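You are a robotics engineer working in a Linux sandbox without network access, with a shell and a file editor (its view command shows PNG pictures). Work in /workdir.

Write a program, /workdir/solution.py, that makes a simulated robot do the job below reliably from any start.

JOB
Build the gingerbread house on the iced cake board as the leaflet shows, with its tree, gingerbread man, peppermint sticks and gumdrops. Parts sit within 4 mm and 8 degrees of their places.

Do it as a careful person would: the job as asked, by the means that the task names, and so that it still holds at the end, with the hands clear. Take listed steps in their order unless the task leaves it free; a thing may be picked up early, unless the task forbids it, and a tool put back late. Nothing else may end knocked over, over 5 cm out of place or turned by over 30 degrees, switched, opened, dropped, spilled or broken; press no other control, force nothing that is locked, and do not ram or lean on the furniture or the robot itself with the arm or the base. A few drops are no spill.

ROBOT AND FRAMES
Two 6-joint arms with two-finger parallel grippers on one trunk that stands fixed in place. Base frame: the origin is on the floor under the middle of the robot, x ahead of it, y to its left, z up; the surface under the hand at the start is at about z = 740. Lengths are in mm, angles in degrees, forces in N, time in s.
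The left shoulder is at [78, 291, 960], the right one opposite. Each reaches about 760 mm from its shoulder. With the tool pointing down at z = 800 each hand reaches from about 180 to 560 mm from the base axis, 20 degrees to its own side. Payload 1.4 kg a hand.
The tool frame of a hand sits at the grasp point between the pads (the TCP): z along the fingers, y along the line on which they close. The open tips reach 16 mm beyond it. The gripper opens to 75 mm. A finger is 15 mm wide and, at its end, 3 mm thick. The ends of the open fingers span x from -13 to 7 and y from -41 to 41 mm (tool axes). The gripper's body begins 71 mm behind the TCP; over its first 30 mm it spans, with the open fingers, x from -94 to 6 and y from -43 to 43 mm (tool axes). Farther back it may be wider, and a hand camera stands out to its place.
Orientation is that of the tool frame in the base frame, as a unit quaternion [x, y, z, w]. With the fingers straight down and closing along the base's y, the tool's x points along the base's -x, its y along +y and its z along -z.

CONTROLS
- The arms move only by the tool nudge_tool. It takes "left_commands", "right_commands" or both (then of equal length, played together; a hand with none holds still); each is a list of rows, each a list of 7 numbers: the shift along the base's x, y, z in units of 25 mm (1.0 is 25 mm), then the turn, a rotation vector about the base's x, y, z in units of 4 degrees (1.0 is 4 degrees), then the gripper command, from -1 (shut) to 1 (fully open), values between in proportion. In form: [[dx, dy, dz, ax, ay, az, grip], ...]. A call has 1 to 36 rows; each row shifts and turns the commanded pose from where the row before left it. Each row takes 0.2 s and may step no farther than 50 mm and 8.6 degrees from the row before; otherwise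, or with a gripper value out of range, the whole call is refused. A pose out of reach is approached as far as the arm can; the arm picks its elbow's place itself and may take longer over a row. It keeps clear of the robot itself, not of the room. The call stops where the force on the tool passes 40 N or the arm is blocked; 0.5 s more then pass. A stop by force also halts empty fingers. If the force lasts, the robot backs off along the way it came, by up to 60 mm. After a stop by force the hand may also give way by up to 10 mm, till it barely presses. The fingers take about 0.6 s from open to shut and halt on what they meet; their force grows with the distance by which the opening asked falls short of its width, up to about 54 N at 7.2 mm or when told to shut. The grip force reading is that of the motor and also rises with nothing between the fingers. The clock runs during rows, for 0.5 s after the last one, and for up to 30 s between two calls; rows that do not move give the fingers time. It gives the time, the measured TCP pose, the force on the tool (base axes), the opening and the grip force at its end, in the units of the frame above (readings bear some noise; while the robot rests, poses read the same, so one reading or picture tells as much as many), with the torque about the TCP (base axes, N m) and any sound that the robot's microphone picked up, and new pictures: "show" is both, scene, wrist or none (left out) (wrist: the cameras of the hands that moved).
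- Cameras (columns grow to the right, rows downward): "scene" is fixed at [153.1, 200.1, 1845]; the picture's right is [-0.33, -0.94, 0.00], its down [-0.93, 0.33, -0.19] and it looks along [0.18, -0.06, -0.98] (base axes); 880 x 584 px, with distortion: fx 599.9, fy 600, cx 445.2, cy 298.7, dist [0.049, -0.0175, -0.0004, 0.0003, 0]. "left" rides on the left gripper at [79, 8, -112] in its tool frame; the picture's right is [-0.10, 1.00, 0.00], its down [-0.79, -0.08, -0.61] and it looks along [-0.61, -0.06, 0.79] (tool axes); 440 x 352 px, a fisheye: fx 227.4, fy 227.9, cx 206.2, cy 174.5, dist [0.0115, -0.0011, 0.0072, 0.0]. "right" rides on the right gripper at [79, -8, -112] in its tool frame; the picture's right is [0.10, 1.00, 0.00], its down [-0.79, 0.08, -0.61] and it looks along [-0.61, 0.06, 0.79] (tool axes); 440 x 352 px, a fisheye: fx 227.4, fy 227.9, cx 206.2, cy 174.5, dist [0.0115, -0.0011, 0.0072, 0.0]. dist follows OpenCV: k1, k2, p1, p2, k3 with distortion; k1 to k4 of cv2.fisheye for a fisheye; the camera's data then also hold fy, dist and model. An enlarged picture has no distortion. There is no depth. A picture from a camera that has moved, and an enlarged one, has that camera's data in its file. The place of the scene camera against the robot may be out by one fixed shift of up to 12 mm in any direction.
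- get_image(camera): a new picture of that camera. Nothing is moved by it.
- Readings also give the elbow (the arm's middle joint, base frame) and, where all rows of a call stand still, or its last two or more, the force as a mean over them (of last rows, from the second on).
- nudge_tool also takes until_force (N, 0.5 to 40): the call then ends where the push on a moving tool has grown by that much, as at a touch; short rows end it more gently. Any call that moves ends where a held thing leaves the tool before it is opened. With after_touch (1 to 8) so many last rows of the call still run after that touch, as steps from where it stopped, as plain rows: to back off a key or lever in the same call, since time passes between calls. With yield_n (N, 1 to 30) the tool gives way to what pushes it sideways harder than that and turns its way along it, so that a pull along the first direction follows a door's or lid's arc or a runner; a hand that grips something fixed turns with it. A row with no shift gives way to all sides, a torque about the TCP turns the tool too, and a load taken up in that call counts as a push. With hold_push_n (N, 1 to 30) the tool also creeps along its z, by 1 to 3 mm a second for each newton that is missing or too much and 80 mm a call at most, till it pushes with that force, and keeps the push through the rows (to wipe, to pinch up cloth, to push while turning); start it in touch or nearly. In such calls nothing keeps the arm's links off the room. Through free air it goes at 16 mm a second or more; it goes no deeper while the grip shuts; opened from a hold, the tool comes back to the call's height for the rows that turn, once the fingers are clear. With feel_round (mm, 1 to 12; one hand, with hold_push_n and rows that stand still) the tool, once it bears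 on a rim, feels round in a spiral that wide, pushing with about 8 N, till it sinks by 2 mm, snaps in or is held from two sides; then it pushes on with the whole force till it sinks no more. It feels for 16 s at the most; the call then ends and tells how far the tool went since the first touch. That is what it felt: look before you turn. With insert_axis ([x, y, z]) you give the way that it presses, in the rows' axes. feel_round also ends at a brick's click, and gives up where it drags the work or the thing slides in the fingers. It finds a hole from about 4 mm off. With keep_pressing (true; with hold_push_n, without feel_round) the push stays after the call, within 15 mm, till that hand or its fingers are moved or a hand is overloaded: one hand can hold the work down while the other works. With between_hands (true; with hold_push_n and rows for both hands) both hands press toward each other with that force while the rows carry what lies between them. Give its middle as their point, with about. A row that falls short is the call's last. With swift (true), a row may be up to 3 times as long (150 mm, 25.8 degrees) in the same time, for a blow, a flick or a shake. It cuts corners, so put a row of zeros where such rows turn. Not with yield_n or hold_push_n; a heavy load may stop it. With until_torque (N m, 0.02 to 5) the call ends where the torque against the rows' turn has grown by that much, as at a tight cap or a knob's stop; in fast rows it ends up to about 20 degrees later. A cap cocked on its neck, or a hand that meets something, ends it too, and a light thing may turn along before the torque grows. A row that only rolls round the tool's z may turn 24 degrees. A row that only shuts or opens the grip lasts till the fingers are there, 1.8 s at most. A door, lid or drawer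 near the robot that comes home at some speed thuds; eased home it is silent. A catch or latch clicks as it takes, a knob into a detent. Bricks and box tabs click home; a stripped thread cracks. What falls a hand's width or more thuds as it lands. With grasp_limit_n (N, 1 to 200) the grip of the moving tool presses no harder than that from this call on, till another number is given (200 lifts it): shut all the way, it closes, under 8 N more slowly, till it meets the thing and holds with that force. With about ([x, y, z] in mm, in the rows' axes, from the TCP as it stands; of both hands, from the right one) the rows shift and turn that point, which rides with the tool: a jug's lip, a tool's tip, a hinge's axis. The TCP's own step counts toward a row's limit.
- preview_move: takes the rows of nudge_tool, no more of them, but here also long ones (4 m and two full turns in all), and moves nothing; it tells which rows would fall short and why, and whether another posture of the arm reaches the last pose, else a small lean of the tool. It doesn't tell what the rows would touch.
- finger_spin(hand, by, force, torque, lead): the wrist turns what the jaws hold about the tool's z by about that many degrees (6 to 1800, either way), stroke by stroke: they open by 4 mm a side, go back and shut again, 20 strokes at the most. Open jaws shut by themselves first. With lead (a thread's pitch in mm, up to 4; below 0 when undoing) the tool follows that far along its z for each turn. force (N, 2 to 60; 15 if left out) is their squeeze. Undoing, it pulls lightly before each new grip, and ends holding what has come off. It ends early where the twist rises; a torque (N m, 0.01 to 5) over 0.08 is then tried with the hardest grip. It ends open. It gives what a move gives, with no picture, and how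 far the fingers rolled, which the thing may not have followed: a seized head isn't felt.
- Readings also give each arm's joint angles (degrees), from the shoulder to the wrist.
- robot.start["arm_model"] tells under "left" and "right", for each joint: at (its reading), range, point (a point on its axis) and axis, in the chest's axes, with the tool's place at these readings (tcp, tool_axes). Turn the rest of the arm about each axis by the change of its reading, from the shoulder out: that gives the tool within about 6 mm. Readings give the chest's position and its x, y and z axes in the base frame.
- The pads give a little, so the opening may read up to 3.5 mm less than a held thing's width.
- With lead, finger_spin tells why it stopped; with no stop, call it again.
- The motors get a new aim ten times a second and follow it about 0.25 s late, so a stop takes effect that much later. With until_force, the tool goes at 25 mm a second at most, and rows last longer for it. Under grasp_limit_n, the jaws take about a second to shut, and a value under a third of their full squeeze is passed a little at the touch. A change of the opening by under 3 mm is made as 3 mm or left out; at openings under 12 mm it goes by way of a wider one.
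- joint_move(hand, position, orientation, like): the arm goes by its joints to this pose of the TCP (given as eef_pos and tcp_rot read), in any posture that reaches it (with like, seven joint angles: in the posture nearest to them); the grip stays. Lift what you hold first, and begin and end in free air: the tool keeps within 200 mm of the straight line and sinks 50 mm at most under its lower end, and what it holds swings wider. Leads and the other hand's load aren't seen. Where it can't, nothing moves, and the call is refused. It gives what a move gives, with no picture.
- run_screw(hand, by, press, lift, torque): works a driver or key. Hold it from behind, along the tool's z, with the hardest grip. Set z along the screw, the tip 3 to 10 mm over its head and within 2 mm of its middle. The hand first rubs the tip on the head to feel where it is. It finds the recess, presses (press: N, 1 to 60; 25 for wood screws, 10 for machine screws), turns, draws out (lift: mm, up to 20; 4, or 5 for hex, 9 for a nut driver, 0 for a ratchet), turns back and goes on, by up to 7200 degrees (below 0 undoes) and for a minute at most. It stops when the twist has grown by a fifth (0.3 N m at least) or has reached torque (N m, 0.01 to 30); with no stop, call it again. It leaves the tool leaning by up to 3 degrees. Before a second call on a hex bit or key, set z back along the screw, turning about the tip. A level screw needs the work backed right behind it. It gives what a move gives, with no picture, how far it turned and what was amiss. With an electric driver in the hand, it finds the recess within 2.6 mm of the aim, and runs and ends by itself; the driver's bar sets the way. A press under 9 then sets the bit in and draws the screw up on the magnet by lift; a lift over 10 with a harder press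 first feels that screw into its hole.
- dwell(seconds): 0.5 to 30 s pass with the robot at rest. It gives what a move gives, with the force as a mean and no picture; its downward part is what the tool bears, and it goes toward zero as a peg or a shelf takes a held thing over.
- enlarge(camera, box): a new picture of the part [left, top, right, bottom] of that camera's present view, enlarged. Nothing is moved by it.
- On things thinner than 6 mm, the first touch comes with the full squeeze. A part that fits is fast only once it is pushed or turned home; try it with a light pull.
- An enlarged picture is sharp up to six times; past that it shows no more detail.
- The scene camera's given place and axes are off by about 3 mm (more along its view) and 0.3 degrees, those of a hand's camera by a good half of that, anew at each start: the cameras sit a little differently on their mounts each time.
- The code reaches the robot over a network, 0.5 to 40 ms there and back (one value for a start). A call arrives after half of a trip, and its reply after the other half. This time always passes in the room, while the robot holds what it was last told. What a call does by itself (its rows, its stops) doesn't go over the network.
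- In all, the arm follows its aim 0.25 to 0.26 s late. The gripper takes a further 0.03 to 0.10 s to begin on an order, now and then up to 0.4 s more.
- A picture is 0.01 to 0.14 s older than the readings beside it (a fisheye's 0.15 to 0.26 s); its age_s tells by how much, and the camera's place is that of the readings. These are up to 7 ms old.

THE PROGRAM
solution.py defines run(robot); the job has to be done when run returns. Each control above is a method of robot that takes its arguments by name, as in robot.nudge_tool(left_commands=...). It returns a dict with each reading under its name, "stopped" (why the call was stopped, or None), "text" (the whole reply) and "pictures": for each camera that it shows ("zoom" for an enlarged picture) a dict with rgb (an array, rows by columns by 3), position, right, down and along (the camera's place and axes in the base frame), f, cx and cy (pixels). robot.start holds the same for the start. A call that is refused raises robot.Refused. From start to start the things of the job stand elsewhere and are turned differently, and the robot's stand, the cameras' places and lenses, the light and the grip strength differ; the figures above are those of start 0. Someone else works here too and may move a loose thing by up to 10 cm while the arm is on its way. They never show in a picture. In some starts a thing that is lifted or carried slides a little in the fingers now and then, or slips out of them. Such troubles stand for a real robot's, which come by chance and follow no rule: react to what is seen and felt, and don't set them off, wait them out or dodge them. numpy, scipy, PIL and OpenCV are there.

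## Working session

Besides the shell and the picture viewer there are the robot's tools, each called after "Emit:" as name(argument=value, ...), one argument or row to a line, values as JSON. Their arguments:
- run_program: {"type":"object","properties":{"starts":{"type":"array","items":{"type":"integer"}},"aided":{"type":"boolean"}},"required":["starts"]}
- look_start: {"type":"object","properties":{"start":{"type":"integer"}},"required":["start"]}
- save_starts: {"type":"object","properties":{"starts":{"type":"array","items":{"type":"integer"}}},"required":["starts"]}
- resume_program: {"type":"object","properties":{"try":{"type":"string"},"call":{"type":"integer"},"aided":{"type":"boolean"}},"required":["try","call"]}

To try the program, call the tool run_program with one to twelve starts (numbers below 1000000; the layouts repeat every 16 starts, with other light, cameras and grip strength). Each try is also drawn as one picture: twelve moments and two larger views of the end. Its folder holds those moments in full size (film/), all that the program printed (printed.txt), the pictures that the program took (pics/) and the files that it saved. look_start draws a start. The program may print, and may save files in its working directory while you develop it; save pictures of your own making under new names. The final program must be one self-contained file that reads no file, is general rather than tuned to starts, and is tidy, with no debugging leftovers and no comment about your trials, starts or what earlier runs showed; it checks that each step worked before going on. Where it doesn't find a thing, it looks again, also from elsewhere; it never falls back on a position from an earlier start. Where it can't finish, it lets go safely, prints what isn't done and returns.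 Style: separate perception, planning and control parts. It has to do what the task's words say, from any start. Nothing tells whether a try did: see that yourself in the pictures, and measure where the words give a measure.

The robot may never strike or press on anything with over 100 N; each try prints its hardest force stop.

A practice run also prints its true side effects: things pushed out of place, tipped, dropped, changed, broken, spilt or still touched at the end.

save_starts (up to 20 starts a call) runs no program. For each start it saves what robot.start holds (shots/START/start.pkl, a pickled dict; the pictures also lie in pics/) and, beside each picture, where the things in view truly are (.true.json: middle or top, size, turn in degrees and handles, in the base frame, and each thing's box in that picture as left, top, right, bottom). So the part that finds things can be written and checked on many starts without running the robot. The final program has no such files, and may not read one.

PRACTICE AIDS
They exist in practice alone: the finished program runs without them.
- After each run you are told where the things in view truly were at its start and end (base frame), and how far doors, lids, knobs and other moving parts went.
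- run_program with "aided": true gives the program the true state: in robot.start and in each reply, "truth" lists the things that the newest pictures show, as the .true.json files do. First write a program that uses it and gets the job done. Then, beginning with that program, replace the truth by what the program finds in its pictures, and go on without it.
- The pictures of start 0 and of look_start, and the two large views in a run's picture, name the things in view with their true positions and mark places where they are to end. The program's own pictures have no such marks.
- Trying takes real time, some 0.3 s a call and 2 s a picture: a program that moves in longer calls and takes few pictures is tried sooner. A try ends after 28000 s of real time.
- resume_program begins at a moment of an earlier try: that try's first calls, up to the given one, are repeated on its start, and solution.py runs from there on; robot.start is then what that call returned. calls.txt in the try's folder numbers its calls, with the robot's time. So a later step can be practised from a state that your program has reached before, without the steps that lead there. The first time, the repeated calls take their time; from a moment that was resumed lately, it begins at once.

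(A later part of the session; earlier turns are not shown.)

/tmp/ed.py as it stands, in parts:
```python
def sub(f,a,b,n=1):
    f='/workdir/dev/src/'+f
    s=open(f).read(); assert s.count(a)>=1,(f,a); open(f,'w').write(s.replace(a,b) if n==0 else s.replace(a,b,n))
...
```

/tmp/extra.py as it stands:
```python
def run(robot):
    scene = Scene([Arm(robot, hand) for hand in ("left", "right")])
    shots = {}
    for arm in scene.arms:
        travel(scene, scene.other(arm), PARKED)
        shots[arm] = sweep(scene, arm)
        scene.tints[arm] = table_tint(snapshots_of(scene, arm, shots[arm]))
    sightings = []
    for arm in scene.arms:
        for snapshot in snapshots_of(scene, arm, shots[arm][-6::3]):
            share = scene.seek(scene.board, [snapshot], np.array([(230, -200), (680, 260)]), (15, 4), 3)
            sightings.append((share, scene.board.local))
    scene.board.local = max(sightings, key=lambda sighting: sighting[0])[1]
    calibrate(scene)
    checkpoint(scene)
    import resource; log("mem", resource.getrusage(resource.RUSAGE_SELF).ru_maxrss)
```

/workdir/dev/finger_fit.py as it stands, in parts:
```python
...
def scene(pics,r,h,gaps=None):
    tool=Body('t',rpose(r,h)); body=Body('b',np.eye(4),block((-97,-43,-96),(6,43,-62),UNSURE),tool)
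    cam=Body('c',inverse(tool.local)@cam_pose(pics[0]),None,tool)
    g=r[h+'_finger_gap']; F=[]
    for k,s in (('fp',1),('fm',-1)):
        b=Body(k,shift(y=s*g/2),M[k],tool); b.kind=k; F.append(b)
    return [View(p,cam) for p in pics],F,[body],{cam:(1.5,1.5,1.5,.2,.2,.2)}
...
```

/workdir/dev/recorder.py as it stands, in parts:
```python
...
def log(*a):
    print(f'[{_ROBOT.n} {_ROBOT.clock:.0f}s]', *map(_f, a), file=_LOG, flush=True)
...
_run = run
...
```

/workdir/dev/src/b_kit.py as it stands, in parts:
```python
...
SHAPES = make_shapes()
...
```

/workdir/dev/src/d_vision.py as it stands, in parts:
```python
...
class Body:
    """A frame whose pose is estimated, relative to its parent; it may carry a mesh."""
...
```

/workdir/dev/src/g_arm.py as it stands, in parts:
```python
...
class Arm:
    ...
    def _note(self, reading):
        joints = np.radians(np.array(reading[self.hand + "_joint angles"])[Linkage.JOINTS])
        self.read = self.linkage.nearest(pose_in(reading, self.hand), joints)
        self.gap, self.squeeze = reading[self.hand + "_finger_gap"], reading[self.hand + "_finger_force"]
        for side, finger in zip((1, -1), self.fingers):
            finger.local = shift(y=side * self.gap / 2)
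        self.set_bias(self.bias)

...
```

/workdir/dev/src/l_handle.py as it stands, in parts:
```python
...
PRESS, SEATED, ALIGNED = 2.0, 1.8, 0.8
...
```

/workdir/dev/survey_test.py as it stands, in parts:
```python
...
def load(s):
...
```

```bash
cd /workdir/dev/src; cat l_handle.py; cd ..; cat recorder.py build.py sheet.py ed.py py
```

```text
from k_moves import *

# ======================================================================================
# Control: taking a part and setting it in its place
# ======================================================================================

SQUEEZE = {"roof": 18, "red gumdrop": 5, "green gumdrop": 5, "yellow gumdrop": 5}
USUAL_SQUEEZE = 20
PRESS, SEATED, ALIGNED = 2.0, 1.8, 0.8


class Lost(Trouble):
    """A thing is not where it was thought to be."""

    def __init__(self, thing):
        super().__init__(f"lost sight of the {thing.name}")
        self.thing = thing


def corners(thing):
    """The corners of a thing's box, in its own frame."""
    points = thing.mesh.triangles.reshape(-1, 3)
    return np.array(list(product(*zip(points.min(axis=0), points.max(axis=0)))))


def spread_in_hand(arm, mm, degrees):
    """How far a held part may have slid, in its own axes: along the pads, and round the line between them."""
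    closing = np.abs(arm.held.local[1, :3])
    return np.r_[np.hypot(mm * (1 - closing ** 2), 0.5), np.hypot(degrees * closing, 1.0)]


def hover_height(scene, arm, T, direction, least, without=()):
    """The least height over a tool pose at which the arm has room to settle."""
    space, load = Space(scene, arm, without), load_of(arm)
    heights, rooms = least + np.arange(0, 45, 4.0), []
    for posture in arm.linkage.posture(raised(T, heights, direction)):
        reached = within_limits(arm, posture, 0.4)
        way = np.linspace(posture, arm.run_up(posture, -direction), 4) if reached else None
        rooms.append(space.clearance(way, max(arm.gap, arm.opening), load).min() if reached else -FAR)
    return heights[np.argmax(np.minimum(rooms, 3.0))]


def standoff(scene, arm, T, direction, heights, room=10.0):
    """A posture at the first of these heights over a tool pose that has room; else drawn back from it."""
    drawn_back = arm.linkage.nearest(T, arm.posture) - np.radians([[0, a + 0.09 * heights[0], 0, 0, 0, 0] for a in (2, 5, 9)])
    postures = arm.linkage.posture(raised(T, [*heights, heights[0] + 20], direction))
    postures = np.vstack([postures[within_limits(arm, postures, 0.4)], drawn_back])
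    rooms = Space(scene, arm, other_postures=[]).clearance(postures, max(arm.gap, arm.opening), load_of(arm))
    return postures[np.argmax(np.minimum(rooms, room))]


def look_at_loose(scene, arm, part, mm, degrees, least):
    """Corrects where the hand is against a part that it is to take; gives the share of the outline that shows."""
    root = part.chain()[-1]
    around = apply(part.world, corners(part))
    view = arm.close_up(np.vstack([around + (30, 30, 0), around - (30, 30, 0)]))
    family, before, started = scene.family(root), root.local, arm.tool.local
    if mm > 8 and root.name == "chimney":
        scene.seek(root, [scene.snapshot(arm, view)], before[:2, 3] + [(-25,), (25,)], count=3)
    fit = best_fit([view], family, scene.near(part.position), {arm.tool: HAND_SPREAD, root: standing(mm, degrees)})
    share = fit.support(family)[1]
    log("  look", part.name, fit.support(family), fit.support([part]), "hand", pose_twist(inverse(started) @ arm.tool.local)[:3], "thing", pose_twist(inverse(before) @ root.local)[:2], round(yaw_of(inverse(before) @ root.local), 1))
    show(fit, [view])  # DEV
    if share < least:
        root.local, arm.tool.local = before, started
        raise Lost(root)
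    arm.adopt_tool_pose()
    return share


def pick(scene, transfer, least):
    """Takes a part; a look in which less than this share of the outline shows means that it has been moved."""
    arm, part, grasp = transfer.arm, transfer.part, transfer.grasp
    arm.opening = grasp.width + PICK_MARGIN
    for heights, mm, degrees in (((100, 85, 70), 12, 8), ((45, 35), 5, 3)):
        travel(scene, arm, standoff(scene, arm, transfer.pick_pose(), Z, heights))
        look_at_loose(scene, arm, part, mm, degrees, least)
    height = hover_height(scene, arm, transfer.pick_pose(), Z, 10)
    for _ in range(4):
        arm.settle(arm.linkage.nearest(shift(z=height) @ transfer.pick_pose(), arm.posture))
        look_at_loose(scene, arm, part, 2, 1.5, least)
        miss = pose_twist(inverse(shift(z=height) @ transfer.pick_pose()) @ arm.tool.world)
        log("  hover", height, miss[:3], np.degrees(miss[3:]))
        if abs(miss[1]) < 0.9 and np.linalg.norm(miss[:3]) < 2.2:
            break
    arm.follow((arm.line(arm.tool.world, transfer.pick_pose()), FINE_PACE))
    look_at_loose(scene, arm, part, 1, 1, 0.6 * least)
    log("  down", pose_twist(inverse(transfer.pick_pose()) @ arm.tool.world)[:3])
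    arm.grip(0, grasp_limit_n=SQUEEZE.get(part.name, USUAL_SQUEEZE))
    log("  gripped", arm.gap, arm.squeeze)
    if abs(arm.gap - grasp.width + 1) > 3.5:
        arm.grip(grasp.width + PICK_MARGIN)
        raise Lost(part.chain()[-1])
    slide = (inverse(transfer.pick_pose()) @ arm.tool.world)[:3, 3] * (1, 0, 1)
    part.parent, part.local, arm.held = arm.tool, shift(*-slide) @ inverse(grasp.local), part
    up = part.world[:3, 2]
    arm.follow((arm.line(arm.tool.world, shift(*(LIFT_OUT * up)) @ arm.tool.world), 2 * FINE_PACE))
    log("  lifted", arm.gap, arm.squeeze)
    view = arm.close_up(apply(part.world, corners(part)))
    fit = best_fit([view], [part], scene.near(part.position), {part: spread_in_hand(arm, 2, 3)})
    log("  in hand", fit.support([part]), degrees_of(inverse(fit.start[0]) @ part.local))
    show(fit, [view])  # DEV


def look_at_board(scene, arms, part, spread, bases=()):
    """Corrects, from one or both hands' cameras, where they, a part and those it is to rest on are against the board."""
    around = apply(part.world, corners(part))
    under = np.c_[around[:, :2], np.full(8, BOARD_TOP)]
    views = [arm.close_up(np.vstack([around, under + (45, 45, 0), under - (45, 45, 0)])) for arm in arms]
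    free = {part: spread, scene.board: standing(1.0, 0.3), **{arm.tool: HAND_SPREAD for arm in arms},
            **{base: (0.5, 0.5, 0.1, 0.3, 0.1, 0.3) for base in bases}}
    built = [b for b in scene.family(scene.board) if b is not part]
    fit = best_fit(views, [part, *built], scene.near(part.position), free)
    log("  board", [(fit.support(built, a.camera), fit.support([part], a.camera)) for a in arms], "part", degrees_of(inverse(fit.start[0]) @ part.local), "hands", [gap_between(s, a.tool.local) for s, a in zip(fit.start[2:], arms)])
    show(fit, views)  # DEV
    for arm in arms:
        arm.adopt_tool_pose()
    return fit


class Setting:
    """Brings a held part over its place, with the other hand watching, and lowers it into its seat."""

    def __init__(self, scene, transfer):
        self.scene, self.transfer, self.arm, self.part = scene, transfer, transfer.arm, transfer.part
        self.eyes, self.entry = [self.arm], transfer.step.entry
        self.bases = [b for b in scene.family(scene.board) if b.name in transfer.step.bases]
        self.up = self.seat()[:3, 2]

    def seat(self):
        """The part's place, shifted by as much as the parts that carry it are off theirs."""
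        tops = [apply(b.local, (0, 0, 80)) - apply(self.scene.places[b], (0, 0, 80)) for b in self.bases]
        return self.scene.board.world @ shift(*np.mean(tops or [np.zeros(3)], axis=0)[:2]) @ self.transfer.place

    def tool_at(self, height):
        return self.seat() @ shift(z=height) @ inverse(self.part.local)

    def miss(self):
        """How far the part's lower corners are from their seat, in the seat's axes."""
        low = corners(self.part)[::2] if self.part.name not in ROUND else np.zeros((1, 3))
        return apply(inverse(self.seat()) @ self.part.world, low) - low

    def look(self, mm, degrees):
        if self.arm.gap < self.transfer.grasp.width - 4.5:
            raise Trouble(f"the {self.part.name} has slipped out")
        return look_at_board(self.scene, self.eyes, self.part, spread_in_hand(self.arm, mm, degrees), self.bases)

    def approach(self):
        scene, arm, watcher = self.scene, self.arm, self.scene.other(self.arm)
        travel(scene, arm, standoff(scene, arm, self.tool_at(0), self.up, self.entry + np.array([30, 22, 14])), -self.up)
        ends = [arm.posture, arm.linkage.nearest(self.tool_at(0), arm.posture)]
        points, normals, _ = surface(self.part.mesh, 12.0)
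        with scene.supposing(self.part, None, self.seat() @ shift(z=self.entry)):
            T = self.part.world
            postures = watching_postures(scene, watcher, apply(T, points), normals @ T[:3, :3].T, other_postures=ends)
        self.eyes = [arm, watcher] if travel_to_any(scene, watcher, postures) else [arm]
        self.look(4, 4)

    def align(self):
        arm = self.arm
        height = hover_height(self.scene, arm, self.tool_at(0), self.up, self.entry + 4)
        for tries in range(6):
            arm.settle(arm.linkage.nearest(self.tool_at(height), arm.posture), -self.up)
            self.look(1, 1)
            log("  hover", height, degrees_of(inverse(self.seat()) @ self.part.world), np.abs(self.miss()[:, :2]).max(axis=0))
            if np.abs(self.miss()[:, :2]).max() < ALIGNED + 0.1 * tries:
                break
        return height

    def lower(self, height):
        """Goes down in stages, so that a part that catches is pressed only lightly; tells whether it is seated."""
        arm, stages = self.arm, [self.entry - 6] * (height > self.entry + 12) + [34, 23] * (self.entry > 40) + [-PRESS]
        for depth in stages:
            arm.follow((arm.line(arm.tool.world, self.tool_at(depth)), FINE_PACE))
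            self.look(1, 1.5)
            left = self.miss()[:, 2].mean()
            log("  down", depth, degrees_of(inverse(self.seat()) @ self.part.world), "lag", (arm.linkage.tool(arm.read - arm.lag) - arm.aim)[:3, 3])
            if left > max(depth + 4, 4.5):
                return False
        if left > SEATED:
            arm.follow((arm.line(arm.tool.world, self.tool_at(-2 * PRESS - left)), FINE_PACE))
            self.look(1, 1.5)
            log("  press", degrees_of(inverse(self.seat()) @ self.part.world), "lag", (arm.linkage.tool(arm.read - arm.lag) - arm.aim)[:3, 3])
        return self.miss()[:, 2].mean() < 1.5 * SEATED

    def release(self):
        scene, arm, part = self.scene, self.arm, self.part
        arm.grip(self.transfer.grasp.width + PLACE_MARGIN)
        part.attach(scene.board)
        arm.held, scene.places[part] = None, self.transfer.place
        arm.follow((arm.line(arm.tool.world, shift(*(40 * self.up)) @ arm.tool.world), 2 * FINE_PACE))
        look_at_board(scene, self.eyes, part, (2, 2, 2, 3, 3, 3))
        log("  SET", part.name, degrees_of(inverse(self.transfer.place) @ part.local), "TRUE", true_place(part, self.transfer))

    def carry_out(self):
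        self.approach()
        for _ in range(4):
            height = self.align()
            if self.lower(height):
                return self.release()
            log("  JAM")
            self.arm.follow((self.arm.line(self.arm.tool.world, self.tool_at(height)), 2 * FINE_PACE))
        raise Trouble(f"the {self.part.name} does not go into its place")


def back_off(scene, arm):
    """Lifts a hand straight up, as far as it readily goes."""
    postures = np.array(arm.line(arm.tool.world, shift(z=60) @ arm.tool.world))
    reached = np.cumprod(within_limits(arm, postures, 0.2)) > 0
    if reached.sum() > 1:
        arm.follow((postures[reached], CAREFUL_PACE))


def build(scene, steps):
    """Does one of the steps, and gives it."""
    for least in (0.5, 0.45, 0.35, 0.3):
        plan = plan_group(scene, steps)
        if not plan:
            raise Trouble(f"the {steps[0].name} is out of reach")
        transfer = plan[0]
        log("PLAN", transfer.part.name, transfer.arm.hand, round(transfer.cost, 1), transfer.lean, transfer.grasp.local[:3, 2:].T)
        try:
            pick(scene, transfer, least)
        except Lost as lost:
            log("LOST", lost)
            back_off(scene, transfer.arm)
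            search(scene, lost.thing)
            continue
        Setting(scene, transfer).carry_out()
        return transfer.step
    raise Trouble(f"the {steps[0].name} cannot be taken")


def run(robot):
    scene = Scene([Arm(robot, hand) for hand in ("left", "right")])
    if not resumed(scene):  # DEV
        survey(scene)
    for steps in leaflet():
        steps = [s for s in steps if not is_set(scene, s)]
        while steps:
            checkpoint(scene)  # DEV
            steps.remove(build(scene, steps))
    for arm in scene.arms:
        travel(scene, arm, PARKED)
    log("DONE", true_all(scene))


def is_set(scene, step):
    return any(np.allclose(place, step.places[0]) or any(np.allclose(place, p) for p in step.places) for b, place in scene.places.items() if b.name == step.name)


# ---------------- development only ----------------
import pickle as _pickle, sys as _sys, traceback as _tb, time as _time
class _Recorder:
    def __init__(s, robot):
        s._r, s.start, s.Refused, s.n = robot, robot.start, robot.Refused, 0
        s._f = open('calls.pkl', 'wb'); s._dump('start', {}, robot.start); s.clock = 0; s.base = 0; s.truth = robot.start.get('truth')
    def _dump(s, name, args, reply):
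        light = dict(reply)
        if 'pictures' in light: light['pictures'] = {k: {a: b for a, b in p.items() if a != 'rgb'} for k, p in light['pictures'].items()}
        _pickle.dump((s.n, name, args, light), s._f); s._f.flush()
    def __getattr__(s, name):
        def call(**args):
            s.n += 1
            reply = getattr(s._r, name)(**args); s._dump(name, args, reply); s.clock = reply.get('clock', s.clock)
            if reply.get('truth'):
                t = reply['truth']; t = t['things'] if isinstance(t, dict) else t; names = {x['name'] for x in t}
                old = s.truth or []; old = old['things'] if isinstance(old, dict) else old
                s.truth = t + [x for x in old if sum(y['name'] == x['name'] for y in t) < sum(y['name'] == x['name'] for y in old) and all(np.linalg.norm(np.subtract(y['centre'], x['centre'])) > 6 or y['name'] != x['name'] or ('tree' in x['name'] and abs((y['yaw'] - x['yaw'] + 90) % 180 - 90) > 45) for y in t)]
            return reply
        return call
_LOG = None; _ROBOT = None
def _f(a):
    if isinstance(a, (float, np.floating)): return f'{a:.2f}'
    if isinstance(a, np.ndarray): return '[' + ' '.join(f'{v:.1f}' for v in a.ravel()) + ']'
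    if isinstance(a, (list, tuple)): return '(' + ','.join(_f(v) for v in a) + ')'
    return str(a)
def log(*a):
    print(f'[{_ROBOT.n} {_ROBOT.clock:.0f}s]', *map(_f, a), file=_LOG, flush=True)
def degrees_of(T):
    v = pose_twist(T); v[3:] = np.degrees(v[3:]); return v
def show(fit, views):
    import os
    os.makedirs('fits', exist_ok=True); ims = []
    for view in views:
        im = np.clip(view.rgb[..., ::-1] * (150 / max(np.percentile(view.rgb, 80), 30)), 0, 255).astype('u1').copy()
        for o in fit.outlines:
            if o.view is not view: continue
            px = view.pixels(apply(inverse(view.camera.world) @ o.body.world, o.points))
            for p, mi, w in zip(px, o.misses(), o.weight):
                if np.isfinite(p).all() and np.abs(p).max() < 2000:
                    cv2.circle(im, tuple(np.round(p * 16).astype(int).tolist()), 14, (0, 255, 0) if w > 0.3 and abs(mi) < 1.8 else (0, 0, 255), -1, cv2.LINE_AA, 4)
        pad = np.zeros((440, 440, 3), 'u1'); pad[:im.shape[0], :im.shape[1]] = im[:440, :440]; ims.append(pad)
    cv2.imwrite(f'fits/{_ROBOT.n:04d}.jpg', np.hstack(ims))
def true_place(part, transfer):
    t = _ROBOT.truth
    if not t: return None
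    t = t['things'] if isinstance(t, dict) else t
    b = [x for x in t if 'board' in x['name']]
    if b: _ROBOT.board = b[0]
    b = _ROBOT.board; B = inverse(shift(*b['centre'][:2], 750) @ turn(Z, b['yaw'])); c = apply(transfer.place, corners(part).mean(axis=0))
    key = part.name.split()[-1] if 'tree' not in part.name else 'tree'
    t = [x for x in t if key in x['name']]
    if not t: return None
    x = min(t, key=lambda x: np.linalg.norm(apply(B, x['centre']) - c))
    return apply(B, x['centre']) - c, x['yaw'] - b['yaw'], x['tilt']
def true_all(scene):
    class T: pass
    out = []
    for part, place in scene.places.items():
        T.place = place; t = true_place(part, T)
        out.append(f"\n    {part.name}: {_f(t)}")
    return ''.join(out)
def checkpoint(scene):
    state = dict(things=[(b.name, b.local, scene.things.index(b.parent) if b.parent in scene.things else None, scene.places.get(b)) for b in scene.things],
                 arms=[(a.aim, a.offsets, a.bias, a.lag, a.opening, a.camera.local, scene.tints[a]) for a in scene.arms], far=scene.far_edge, table=scene.table, mount=scene.mount.local)
    _pickle.dump(state, open(f'state_{_ROBOT.n + _ROBOT.base}.pkl', 'wb')); log('STATE', _ROBOT.n + _ROBOT.base, 'cpu', _time.process_time())
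def resumed(scene):
    if not RESUME: return None
    f = RESUME; state = _pickle.load(open(f, 'rb'))
    log('resumed', f); _ROBOT.base = int(f.split('_')[-1][:-4])
    scene.things = [Body(n, T, SHAPES[n]) for n, T, p, _ in state['things']]; scene.board = scene.things[0]; scene.unseen = []; scene.far_edge = state['far']
    scene.table, scene.mount.local = state['table'], state['mount']
    for b, (n, T, p, place) in zip(scene.things, state['things']):
        b.parent = None if p is None else scene.things[p]
        if place is not None: scene.places[b] = place
    for a, s in zip(scene.arms, state['arms']):
        a.aim, a.offsets, bias, a.lag, a.opening, a.camera.local, scene.tints[a] = s; a.set_bias(bias)
    return scene
RESUME = globals().get('RESUME', '')
_run = run
def run(robot):
    global _LOG, _ROBOT
    np.set_printoptions(suppress=True, precision=2, linewidth=200)
    _ROBOT = _Recorder(robot); _LOG = open('log.txt', 'w')
    try: _run(_ROBOT)
    except Exception:
        _tb.print_exc(file=_LOG); _LOG.flush(); raise
"""build.py [final | extra.py]: joins src/*.py into /workdir/solution.py"""
import sys,glob,re
arg=sys.argv[1] if len(sys.argv)>1 else ''
parts=[]
for f in sorted(glob.glob('/workdir/dev/src/?_*.py')):
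    s=open(f).read(); s=re.sub(r'^from [a-z]_\w+ import \*\n+','',s,flags=re.M); parts.append(s.strip('\n'))
s='\n\n\n'.join(parts)+'\n'
if arg=='final':
    s=re.sub(r'^\s*log\(.*\n','',s,flags=re.M); s=re.sub(r'^.*# DEV\n','',s,flags=re.M)
else:
    if arg: s+='\n\n'+open(arg).read()
    s+=open('/workdir/dev/recorder.py').read()
open('/workdir/solution.py','w').write(s); compile(s,'solution.py','exec'); print(len(s.splitlines()),'lines')
"""sheet.py RUN first last [step] : contact sheet of the fit overlays"""
from tools import *
import sys,os
run=glob.glob('/workdir/runs/'+sys.argv[1])[0]; want=sys.argv[2:]
fs=sorted(glob.glob(run+'/fits/*.jpg'))
def ok(n):
    for w in want:
        a,_,b=w.partition('-')
        if int(a)<=n<=int(b or a): return True
ims=[]
for f in fs:
    n=int(os.path.basename(f)[:4])
    if ok(n):
        im=cv2.imread(f)
        for k in range(im.shape[1]//440):
            t=im[:,440*k:440*k+440].copy(); cv2.putText(t,str(n),(4,18),0,0.6,(0,255,255),2); ims.append(t)
n=len(ims); cols=min(n,4 if n>6 else 3); grid(ims,cols,(440,440) if n<=6 else (380,380))
def sub(f,a,b,n=1):
    f='/workdir/dev/src/'+f
    s=open(f).read(); assert s.count(a)>=1,(f,a); open(f,'w').write(s.replace(a,b) if n==0 else s.replace(a,b,n))
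def between(f,a,b,new):
    """replaces from the start of a up to (not including) b; b=None: to the end"""
    f='/workdir/dev/src/'+f
    s=open(f).read(); i=s.index(a); j=len(s) if b is None else s.index(b,i+1); open(f,'w').write(s[:i]+new+s[j:])
#!/bin/bash
PYTHONPATH=/workdir/dev:/workdir/dev/src:$PYTHONPATH OMP_NUM_THREADS=1 OPENBLAS_NUM_THREADS=1 exec python "$@"
```

```bash
cd /workdir/dev; cat fake.py; cat truth.py; ./py build.py; ls ../runs
```

```text
"""a kinematic stand-in for the robot, to check planning code offline"""
import sys; sys.path.insert(0,'/workdir/dev')
import pickle,numpy as np,importlib.util,os
from scipy.spatial.transform import Rotation as Rot
def load(path='/workdir/solution.py'):
    sp=importlib.util.spec_from_file_location('sol',path); m=importlib.util.module_from_spec(sp); sp.loader.exec_module(m); return m
class Fake:
    class Refused(Exception): pass
    def __init__(s,n):
        import json
        s.start=pickle.load(open(f'/workdir/shots/{n}/start.pkl','rb')); s.r=dict(s.start); s.start['truth']=json.load(open(f'/workdir/shots/{n}/pics/000_scene.true.json'))['things']
    def nudge_tool(s,**k):
        for h in ('left','right'):
            rows=k.get(h+'_commands',[]); assert len(rows)<=36
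            for r in rows:
                assert np.linalg.norm(r[:3])<=2 and np.linalg.norm(r[3:6])<=2.15,r
                s.r[h+'_eef_pos']=np.array(s.r[h+'_eef_pos'])+25*np.array(r[:3]); s.r[h+'_tcp_rot']=(Rot.from_rotvec(np.radians(4*np.array(r[3:6])))*Rot.from_quat(s.r[h+'_tcp_rot'])).as_quat()
                s.r[h+'_finger_gap']=(r[6]+1)*37.5; s.r['clock']+=.2
        s.r['clock']+=.5; return dict(s.r,pictures={})
    def get_image(s,camera): return {'pictures':s.start['pictures']}
    def enlarge(s,camera,box): return {'pictures':{'zoom':s.start['pictures'][camera]}}
if __name__=='__main__':
    os.chdir('/tmp'); load().run(Fake(int(sys.argv[1]))); print(open('log.txt').read())
from dbg import *
NAMES={1:'wall',5:'wall',2:'doorway gable',6:'window gable',3:'lower tree half',7:'upper tree half',9:'door',10:'man',4:'roof',8:'roof',11:'chimney',14:'red gumdrop',15:'green gumdrop'}
def layout(s):
    return json.load(open(f'/workdir/shots/{s%16}/pics/000_scene.true.json'))['things']
def truth_world(t):
    Pz=lambda x: shift(*x['centre'][:2],x['foot_top_z'][0])@turn(Z,x['yaw'])
    B={}
    def mk(name,kind,T,parent=None):
        b=Body(name,T,SHAPES[kind],parent); b.kind=kind; B[name]=b; return b
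    mk('board','board',shift(0,0,BOARD_THICKNESS)@Pz(t[0]))
    for r,ids in (('wide rack',(1,5,2,6)),('narrow rack',(9,10,3,7))):
        c=np.array([t[i]['centre'][:2] for i in ids]); d=c[3]-c[0]
        R=mk(r,r,shift(*c.mean(0),740)@turn(Z,np.degrees(np.arctan2(d[1],d[0]))-90))
        for i,y in zip(ids,RACK_SLOTS): mk(NAMES[i]+(' 2' if i==5 else ''),NAMES[i],shift(0,y,8),R)
    for i in (4,8,11,14,15): mk(NAMES[i]+(' 2' if i==8 else ''),NAMES[i],Pz(t[i]))
    H=mk('stick holder','stick holder',shift(*(np.array(t[12]['centre'][:2])+t[13]['centre'][:2])/2,740)@turn(Z,t[12]['yaw']))
    mk('stick','stick',shift(-20,0,4),H); mk('stick 2','stick',shift(20,0,4),H)
    return B
1884 lines
002_start0
003_start6
004_start0
005_start13
005_start5
005_start6
006_start1
007_start0
007_start2
007_start9
008_start14
008_start3
009_start0
010_start1
010_start10
010_start13
010_start4
010_start6
010_start7
011_start13
011_start9
012_start16
012_start17
012_start18
012_start19
012_start20
012_start21
012_start22
012_start23
012_start26
012_start27
012_start29
012_start31
```

Emit:
run_program(
  starts=[9,13,0,1],
  aided=true,
)

```text
start 9: the program crashed; ended at 207 s after 97 calls; force stops 0; side effects: ginger wall1 is still touched; picture: runs/013_start9/film.png
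truly, at the start (base frame, mm): iced cake board middle [415.0, -12.0, 752.0], turned -3.0 degrees; gingerbread wall middle [314.0, 256.0, 779.0], turned -90.0 degrees; doorway gable middle [418.0, 255.0, 801.0], turned -90.0 degrees; tree half middle [411.0, 423.0, 789.0], turned -96.0 degrees; gingerbread roof middle [310.0, -224.0, 752.0], turned -8.0 degrees; gingerbread wall middle [366.0, 255.0, 779.0], turned -90.0 degrees; window gable middle [470.0, 255.0, 801.0], turned -90.0 degrees; tree half middle [463.0, 418.0, 789.0], turned -96.0 degrees; gingerbread roof middle [424.0, -212.0, 752.0], turned 3.0 degrees; gingerbread door cookie middle [308.0, 433.0, 773.0], turned -96.0 degrees; gingerbread man middle [360.0, 428.0, 778.0], turned -96.0 degrees; gingerbread chimney middle [517.0, -424.0, 763.0], turned -160.0 degrees; peppermint stick middle [580.0, -261.0, 775.0], turned -85.0 degrees; peppermint stick middle [583.0, -301.0, 775.0], turned -85.0 degrees; red gumdrop middle [464.0, -402.0, 750.0], turned -82.0 degrees; green gumdrop middle [503.0, -224.0, 750.0], turned 8.0 degrees
truly, at the end (base frame, mm): iced cake board middle [415.0, -12.0, 752.0], turned -3.0 degrees; gingerbread wall middle [314.0, 256.0, 779.0], turned -90.0 degrees; doorway gable middle [418.0, 255.0, 801.0], turned -90.0 degrees; tree half middle [411.0, 423.0, 789.0], turned -96.0 degrees; gingerbread roof middle [310.0, -224.0, 752.0], turned -8.0 degrees; gingerbread wall middle [345.0, 14.0, 792.0], turned -93.0 degrees; window gable middle [470.0, 255.0, 801.0], turned -90.0 degrees; tree half middle [463.0, 418.0, 789.0], turned -96.0 degrees; gingerbread roof middle [424.0, -212.0, 752.0], turned 3.0 degrees; gingerbread door cookie middle [308.0, 433.0, 773.0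], turned -96.0 degrees; gingerbread man middle [360.0, 428.0, 778.0], turned -96.0 degrees; gingerbread chimney middle [517.0, -424.0, 763.0], turned -160.0 degrees; peppermint stick middle [580.0, -261.0, 775.0], turned -85.0 degrees; peppermint stick middle [583.0, -301.0, 775.0], turned -85.0 degrees; red gumdrop middle [464.0, -402.0, 750.0], turned -82.0 degrees; green gumdrop middle [503.0, -224.0, 750.0], turned 8.0 degrees
Traceback (most recent call last):
  File "solution.py", line 1882, in run
    try: _run(_ROBOT)
         ~~~~^^^^^^^^
  File "solution.py", line 1788, in run
    steps.remove(build(scene, steps))
                 ~~~~~^^^^^^^^^^^^^^
  File "solution.py", line 1775, in build
    Setting(scene, transfer).carry_out()
    ~~~~~~~~~~~~~~~~~~~~~~~~~~~~~~~~~~^^
  File "solution.py", line 1745, in carry_out
    if self.lower(height):
       ~~~~~~~~~~^^^^^^^^
  File "solution.py", line 1718, in lower
    arm, stages = self.arm, [self.entry - 6] * (height > self.entry + 12) + [34, 23] * (self.entry > 40) + [-PRESS]
                            ~~~~~~~~~~~~~~~~~^~~~~~~~~~~~~~~~~~~~~~~~~~~~
TypeError: can't multiply sequence by non-int of type 'numpy.bool'

start 13: the program crashed; ended at 216 s after 103 calls; force stops 0; side effects: ginger wall1 is still touched; picture: runs/013_start13/film.png
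truly, at the start (base frame, mm): iced cake board middle [425.0, 20.0, 752.0], turned 8.0 degrees; gingerbread wall middle [343.0, 247.0, 779.0], turned -94.0 degrees; doorway gable middle [447.0, 240.0, 801.0], turned -94.0 degrees; tree half middle [424.0, 438.0, 789.0], turned -61.0 degrees; gingerbread roof middle [340.0, -295.0, 752.0], turned -177.0 degrees; gingerbread wall middle [395.0, 243.0, 779.0], turned -94.0 degrees; window gable middle [499.0, 236.0, 801.0], turned -94.0 degrees; tree half middle [470.0, 463.0, 789.0], turned -61.0 degrees; gingerbread roof middle [465.0, -230.0, 752.0], turned 18.0 degrees; gingerbread door cookie middle [333.0, 388.0, 773.0], turned -61.0 degrees; gingerbread man middle [379.0, 413.0, 778.0], turned -61.0 degrees; gingerbread chimney middle [376.0, -408.0, 763.0], turned -13.0 degrees; peppermint stick middle [563.0, -243.0, 775.0], turned -92.0 degrees; peppermint stick middle [561.0, -283.0, 775.0], turned -92.0 degrees; red gumdrop middle [507.0, -347.0, 750.0], turned -174.0 degrees; green gumdrop middle [559.0, -185.0, 750.0], turned 89.0 degrees
truly, at the end (base frame, mm): iced cake board middle [425.0, 20.0, 752.0], turned 8.0 degrees; gingerbread wall middle [343.0, 247.0, 779.0], turned -94.0 degrees; doorway gable middle [447.0, 240.0, 801.0], turned -94.0 degrees; tree half middle [424.0, 438.0, 789.0], turned -61.0 degrees; gingerbread roof middle [340.0, -295.0, 752.0], turned -177.0 degrees; gingerbread wall middle [351.0, 30.0, 791.0], turned -82.0 degrees; window gable middle [499.0, 236.0, 801.0], turned -94.0 degrees; tree half middle [470.0, 463.0, 789.0], turned -61.0 degrees; gingerbread roof middle [465.0, -230.0, 752.0], turned 18.0 degrees; gingerbread door cookie middle [333.0, 388.0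, 773.0], turned -61.0 degrees; gingerbread man middle [379.0, 413.0, 778.0], turned -61.0 degrees; gingerbread chimney middle [376.0, -408.0, 763.0], turned -13.0 degrees; peppermint stick middle [563.0, -243.0, 775.0], turned -92.0 degrees; peppermint stick middle [561.0, -283.0, 775.0], turned -92.0 degrees; red gumdrop middle [507.0, -347.0, 750.0], turned -174.0 degrees; green gumdrop middle [559.0, -185.0, 750.0], turned 89.0 degrees
Traceback (most recent call last):
  File "solution.py", line 1882, in run
    try: _run(_ROBOT)
         ~~~~^^^^^^^^
  File "solution.py", line 1788, in run
    steps.remove(build(scene, steps))
                 ~~~~~^^^^^^^^^^^^^^
  File "solution.py", line 1775, in build
    Setting(scene, transfer).carry_out()
    ~~~~~~~~~~~~~~~~~~~~~~~~~~~~~~~~~~^^
  File "solution.py", line 1745, in carry_out
    if self.lower(height):
       ~~~~~~~~~~^^^^^^^^
  File "solution.py", line 1718, in lower
    arm, stages = self.arm, [self.entry - 6] * (height > self.entry + 12) + [34, 23] * (self.entry > 40) + [-PRESS]
                            ~~~~~~~~~~~~~~~~~^~~~~~~~~~~~~~~~~~~~~~~~~~~~
TypeError: can't multiply sequence by non-int of type 'numpy.bool'

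start 0: the program crashed; ended at 216 s after 106 calls; force stops 0; side effects: ginger wall1 is still touched; picture: runs/013_start0/film.png
truly, at the start (base frame, mm): iced cake board middle [421.0, 13.0, 752.0], turned 173.0 degrees; gingerbread wall middle [360.0, 250.0, 779.0], turned -95.0 degrees; doorway gable middle [463.0, 241.0, 801.0], turned -95.0 degrees; tree half middle [487.0, 419.0, 789.0], turned -97.0 degrees; gingerbread roof middle [351.0, -426.0, 752.0], turned -160.0 degrees; gingerbread wall middle [411.0, 246.0, 779.0], turned -95.0 degrees; window gable middle [515.0, 237.0, 801.0], turned -95.0 degrees; tree half middle [539.0, 412.0, 789.0], turned -97.0 degrees; gingerbread roof middle [395.0, -206.0, 752.0], turned 1.0 degrees; gingerbread door cookie middle [384.0, 432.0, 773.0], turned -97.0 degrees; gingerbread man middle [436.0, 426.0, 778.0], turned -97.0 degrees; gingerbread chimney middle [479.0, -453.0, 763.0], turned -34.0 degrees; peppermint stick middle [478.0, -202.0, 775.0], turned -91.0 degrees; peppermint stick middle [478.0, -242.0, 775.0], turned -91.0 degrees; red gumdrop middle [288.0, -185.0, 750.0], turned -28.0 degrees; green gumdrop middle [467.0, -304.0, 750.0], turned -119.0 degrees
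truly, at the end (base frame, mm): iced cake board middle [421.0, 13.0, 752.0], turned 173.0 degrees; gingerbread wall middle [359.0, 250.0, 779.0], turned -95.0 degrees; doorway gable middle [463.0, 241.0, 801.0], turned -95.0 degrees; tree half middle [487.0, 419.0, 789.0], turned -97.0 degrees; gingerbread roof middle [351.0, -426.0, 752.0], turned -160.0 degrees; gingerbread wall middle [489.0, -18.0, 796.0], turned -97.0 degrees; window gable middle [514.0, 237.0, 801.0], turned -95.0 degrees; tree half middle [539.0, 412.0, 789.0], turned -97.0 degrees; gingerbread roof middle [395.0, -206.0, 752.0], turned 1.0 degrees; gingerbread door cookie middle [384.0, 432.0, 773.0], turned -97.0 degrees; gingerbread man middle [436.0, 426.0, 778.0], turned -97.0 degrees; gingerbread chimney middle [479.0, -453.0, 763.0], turned -34.0 degrees; peppermint stick middle [478.0, -202.0, 775.0], turned -91.0 degrees; peppermint stick middle [478.0, -242.0, 775.0], turned -91.0 degrees; red gumdrop middle [288.0, -185.0, 750.0], turned -28.0 degrees; green gumdrop middle [467.0, -304.0, 750.0], turned -119.0 degrees
Traceback (most recent call last):
  File "solution.py", line 1882, in run
    try: _run(_ROBOT)
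         ~~~~^^^^^^^^
  File "solution.py", line 1788, in run
    steps.remove(build(scene, steps))
                 ~~~~~^^^^^^^^^^^^^^
  File "solution.py", line 1775, in build
    Setting(scene, transfer).carry_out()
    ~~~~~~~~~~~~~~~~~~~~~~~~~~~~~~~~~~^^
  File "solution.py", line 1745, in carry_out
    if self.lower(height):
       ~~~~~~~~~~^^^^^^^^
  File "solution.py", line 1718, in lower
    arm, stages = self.arm, [self.entry - 6] * (height > self.entry + 12) + [34, 23] * (self.entry > 40) + [-PRESS]
                            ~~~~~~~~~~~~~~~~~^~~~~~~~~~~~~~~~~~~~~~~~~~~~
TypeError: can't multiply sequence by non-int of type 'numpy.bool'

start 1: the program crashed; ended at 210 s after 100 calls; force stops 0; side effects: ginger wall1 is still touched; picture: runs/013_start1/film.png
truly, at the start (base frame, mm): iced cake board middle [377.0, 40.0, 752.0], turned -180.0 degrees; gingerbread wall middle [242.0, 285.0, 779.0], turned -100.0 degrees; doorway gable middle [345.0, 267.0, 801.0], turned -100.0 degrees; tree half middle [346.0, 465.0, 789.0], turned -98.0 degrees; gingerbread roof middle [294.0, -177.0, 752.0], turned -2.0 degrees; gingerbread wall middle [294.0, 276.0, 779.0], turned -100.0 degrees; window gable middle [396.0, 258.0, 801.0], turned -100.0 degrees; tree half middle [398.0, 458.0, 789.0], turned -98.0 degrees; gingerbread roof middle [415.0, -214.0, 752.0], turned -8.0 degrees; gingerbread door cookie middle [243.0, 479.0, 773.0], turned -98.0 degrees; gingerbread man middle [295.0, 472.0, 778.0], turned -98.0 degrees; gingerbread chimney middle [509.0, -389.0, 763.0], turned -37.0 degrees; peppermint stick middle [516.0, -195.0, 775.0], turned -92.0 degrees; peppermint stick middle [515.0, -235.0, 775.0], turned -92.0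 degrees; red gumdrop middle [506.0, -110.0, 750.0], turned 9.0 degrees; green gumdrop middle [360.0, -387.0, 750.0], turned -98.0 degrees
truly, at the end (base frame, mm): iced cake board middle [377.0, 40.0, 752.0], turned -180.0 degrees; gingerbread wall middle [242.0, 285.0, 779.0], turned -100.0 degrees; doorway gable middle [345.0, 267.0, 801.0], turned -100.0 degrees; tree half middle [346.0, 465.0, 789.0], turned -98.0 degrees; gingerbread roof middle [294.0, -177.0, 752.0], turned -2.0 degrees; gingerbread wall middle [447.0, 19.0, 791.0], turned 91.0 degrees; window gable middle [396.0, 258.0, 801.0], turned -100.0 degrees; tree half middle [398.0, 458.0, 789.0], turned -98.0 degrees; gingerbread roof middle [415.0, -214.0, 752.0], turned -8.0 degrees; gingerbread door cookie middle [243.0, 479.0, 773.0], turned -98.0 degrees; gingerbread man middle [295.0, 472.0, 778.0], turned -98.0 degrees; gingerbread chimney middle [509.0, -389.0, 763.0], turned -37.0 degrees; peppermint stick middle [516.0, -195.0, 775.0], turned -92.0 degrees; peppermint stick middle [515.0, -235.0, 775.0], turned -92.0 degrees; red gumdrop middle [506.0, -110.0, 750.0], turned 9.0 degrees; green gumdrop middle [360.0, -387.0, 750.0], turned -98.0 degrees
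Traceback (most recent call last):
  File "solution.py", line 1882, in run
    try: _run(_ROBOT)
         ~~~~^^^^^^^^
  File "solution.py", line 1788, in run
    steps.remove(build(scene, steps))
                 ~~~~~^^^^^^^^^^^^^^
  File "solution.py", line 1775, in build
    Setting(scene, transfer).carry_out()
    ~~~~~~~~~~~~~~~~~~~~~~~~~~~~~~~~~~^^
  File "solution.py", line 1745, in carry_out
    if self.lower(height):
       ~~~~~~~~~~^^^^^^^^
  File "solution.py", line 1718, in lower
    arm, stages = self.arm, [self.entry - 6] * (height > self.entry + 12) + [34, 23] * (self.entry > 40) + [-PRESS]
                            ~~~~~~~~~~~~~~~~~^~~~~~~~~~~~~~~~~~~~~~~~~~~~
TypeError: can't multiply sequence by non-int of type 'numpy.bool'
```

```bash
cd /workdir/dev; cat > /tmp/e.py <<'E'
from ed import *
sub('l_handle.py','''        arm, stages = self.arm, [self.entry - 6] * (height > self.entry + 12) + [34, 23] * (self.entry > 40) + [-PRESS]
        for depth in stages:''','''        arm = self.arm
        stages = [self.entry - 6] if height > self.entry + 12 else []
        for depth in stages + ([34, 23] if self.entry > 40 else []) + [-PRESS]:''')
E
./py /tmp/e.py; sed -i 's/_tb.print_exc(file=_LOG); _LOG.flush(); raise/_tb.print_exc(file=_LOG); _LOG.flush(); print("CRASH", _tb.format_exc().splitlines()[-1])/' recorder.py; ./py build.py; cut -c1-230 ../runs/013_start9/log.txt | grep -v '^ ' | head -70; grep -h "TRUE\|STATE\|LOST\|INTERR\|RESYNC" ../runs/013_*/log.txt
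```

```text
1885 lines
[22 25s] seek board ((0.84,409,2,3))
[22 25s] seek board ((0.02,678,-100,88),(0.00,678,-140,148),(0.04,679,-164,164))
[22 25s] seek board ((0.56,394,47,1),(0.04,678,-196,84),(0.04,678,-172,104))
[44 51s] seek board ((0.67,411,-15,-5),(0.16,371,-31,80),(0.22,398,132,-98))
[44 51s] seek board ((0.71,413,-22,-5),(0.12,362,-20,174),(0.43,406,-1,2))
[44 51s] seek board ((0.80,412,-30,-5))
[47 64s] board left (271,0.99) (19.42,3.86)
[49 67s] board left (248,0.98) (11.16,4.35)
[51 74s] board left (426,1.00) (4.68,0.27)
[53 78s] board left (285,1.00) (2.10,0.34)
[55 81s] board left (266,0.98) (4.30,0.39)
[57 86s] board left (227,0.95) (3.49,0.17)
[59 91s] board left (457,0.99) (5.94,0.41)
[61 95s] board left (232,0.99) (3.04,0.19)
[61 95s] hand-eye [-0.2 -1.2 -1.7] miss 1.14 [-0.0 0.5 -1.3 -2.9 -0.9 -6.4]
[64 106s] board right (333,0.98) (17.52,2.19)
[66 110s] board right (298,0.98) (3.28,1.36)
[68 116s] board right (451,1.00) (10.33,0.78)
[70 120s] board right (347,0.98) (8.74,0.55)
[72 124s] board right (356,0.98) (2.35,0.75)
[74 129s] board right (249,0.97) (6.27,1.16)
[76 134s] board right (453,0.99) (5.83,0.83)
[78 139s] board right (235,0.94) (6.55,0.82)
[78 139s] hand-eye [-1.8 -0.3 6.5] miss 1.54 [-1.4 0.5 -0.6 -0.9 -0.4 -3.0]
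[78 139s] mount (99,0.57) 10.50 -0.60
[78 139s] seek wide rack ((0.91,411,255,-91),(0.23,410,256,89))
[78 139s] seek narrow rack ((0.94,406,427,-97),(0.25,406,427,83))
[78 139s] seek roof ((0.80,315,-235,171))
[78 139s] seek roof ((0.75,432,-221,3),(0.75,431,-222,-177),(0.28,425,-227,149),(0.26,426,-217,42),(0.18,434,-213,111),(0.52,400,-206,92),(0.23,433,-219,64),(0.53,406,-241,94),(0.32,408,-223,2),(0.31,418,-224,20))
[78 139s] seek chimney ((0.91,519,-436,12),(0.52,518,-435,90))
[78 139s] seek stick holder ((0.82,586,-293,94))
[78 139s] seek red gumdrop ((0.86,467,-414,1))
[78 139s] seek green gumdrop ((0.63,508,-234,0),(0.46,499,-240,0),(0.00,500,-208,0),(0.56,517,-234,0),(0.52,508,-238,0),(0.00,532,-264,0),(0.26,519,-228,0),(0.00,484,-264,0),(0.00,476,-208,0),(0.00,460,-244,0))
[78 139s] seek yellow gumdrop ((0.90,435,-509,0))
[78 139s] STATE 78 cpu 59.77
[78 139s] PLAN wall left 0.20 0 [0.0 0.0 -1.0 -0.0 0.0 58.0]
[80 174s]   look wall (430,0.88) (80,0.83) hand [0.1 0.0 0.2] thing [2.3 -0.4] -0.10
[82 178s]   look wall (465,0.88) (95,0.82) hand [0.0 0.0 -0.7] thing [0.1 -0.0] 0.10
[84 180s]   look wall (400,0.84) (90,0.75) hand [0.2 -0.2 -0.7] thing [0.1 0.2] -0.00
[84 180s]   hover 10.00 [-0.2 0.0 -0.9] [0.1 -0.3 0.0]
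[86 182s]   look wall (363,0.81) (83,0.73) hand [-0.1 0.2 -0.4] thing [-0.0 -0.0] -0.00
[86 182s]   down [0.0 0.5 -0.7]
[87 186s]   gripped 3.60 23.10
[88 188s]   lifted 3.60 22.10
[89 188s]   in hand (82,0.87) [-0.0 -0.3 -0.1 -1.1 0.0 -0.1]
[94 203s]   board (((308,0.99),(60,0.69)),((220,0.95),(88,0.72))) part [-0.1 -0.3 3.2 -0.8 -0.3 0.1] hands ((1.83,0.31),(2.58,0.70))
[97 207s]   board (((269,0.98),(62,0.84)),((199,0.92),(85,0.69))) part [-0.0 -0.0 -0.2 0.3 -0.3 -0.2] hands ((0.85,0.17),(0.77,0.28))
[97 207s]   hover 12.50 [-0.2 0.1 13.3 0.3 -0.5 -0.2] [0.2 0.4]
Traceback (most recent call last):
TypeError: can't multiply sequence by non-int of type 'numpy.bool'
[78 136s] STATE 78 cpu 57.79
[78 140s] STATE 78 cpu 59.85
[79 142s] STATE 79 cpu 60.79
[78 139s] STATE 78 cpu 59.77
```

```bash
cd /workdir/dev; python - <<'E'
s=open('recorder.py').read()
a=s.index('def checkpoint(scene):'); b=s.index('_run = run')
s=s[:a]+'''def _key(r):
    return np.r_[r['left_eef_pos'], r['right_eef_pos'], r['left_joint angles'], r['right_joint angles'], r['clock'] / 10]
def checkpoint(scene):
    reply = _ROBOT.dwell(seconds=0.5)
    state = dict(things=[(b.name, b.local, scene.things.index(b.parent) if b.parent in scene.things else None, scene.places.get(b)) for b in scene.things],
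                 arms=[(a.aim, a.offsets, a.bias, a.lag, a.opening, a.camera.local, scene.tints[a]) for a in scene.arms], far=scene.far_edge, table=scene.table, mount=scene.mount.local,
                 start=_ROBOT.first, n=_ROBOT.n, truth=_ROBOT.truth, extra={k: v for k, v in scene.__dict__.items() if k in ('board_start',)})
    _pickle.dump(state, open(f'state_{_ROBOT.n}.pkl', 'wb')); np.save(f'state_{_ROBOT.n}.npy', _key(reply)); log('STATE', _ROBOT.n, 'cpu', _time.process_time())
_STATE = None
def _resume(robot):
    global _STATE
    import glob
    robot.first = robot.start
    if robot.start['clock'] < 1: return
    d, f = min((np.linalg.norm(np.load(f) - _key(robot.start)), f) for f in sorted(glob.glob('/workdir/runs/*/state_*.npy'), reverse=True))
    _STATE = _pickle.load(open(f[:-3] + 'pkl', 'rb')); robot.first = _STATE['start']; robot.n = _STATE['n']; robot.truth = _STATE['truth']
    robot.now, robot.start = robot.start, robot.first
    log('resumed', f, d)
def resumed(scene):
    state = _STATE
    if not state: return None
    scene.things = [Body(n, T, SHAPES[n]) for n, T, p, _ in state['things']]; scene.board = scene.things[0]; scene.unseen = []; scene.far_edge = state['far']
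    scene.table, scene.mount.local = state['table'], state['mount']; scene.__dict__.update(state['extra'])
    for b, (n, T, p, place) in zip(scene.things, state['things']):
        b.parent = None if p is None else scene.things[p]
        if place is not None: scene.places[b] = place
    for a, s in zip(scene.arms, state['arms']):
        a.aim, a.offsets, a.bias, a.lag, a.opening, a.camera.local, scene.tints[a] = s; a._note(_ROBOT.now)
    return scene
'''+s[b:]
s=s.replace("    try: _run(_ROBOT)","    _resume(_ROBOT)\n    try: _run(_ROBOT)")
open('recorder.py','w').write(s)
E
./py build.py
```

```text
1898 lines
```

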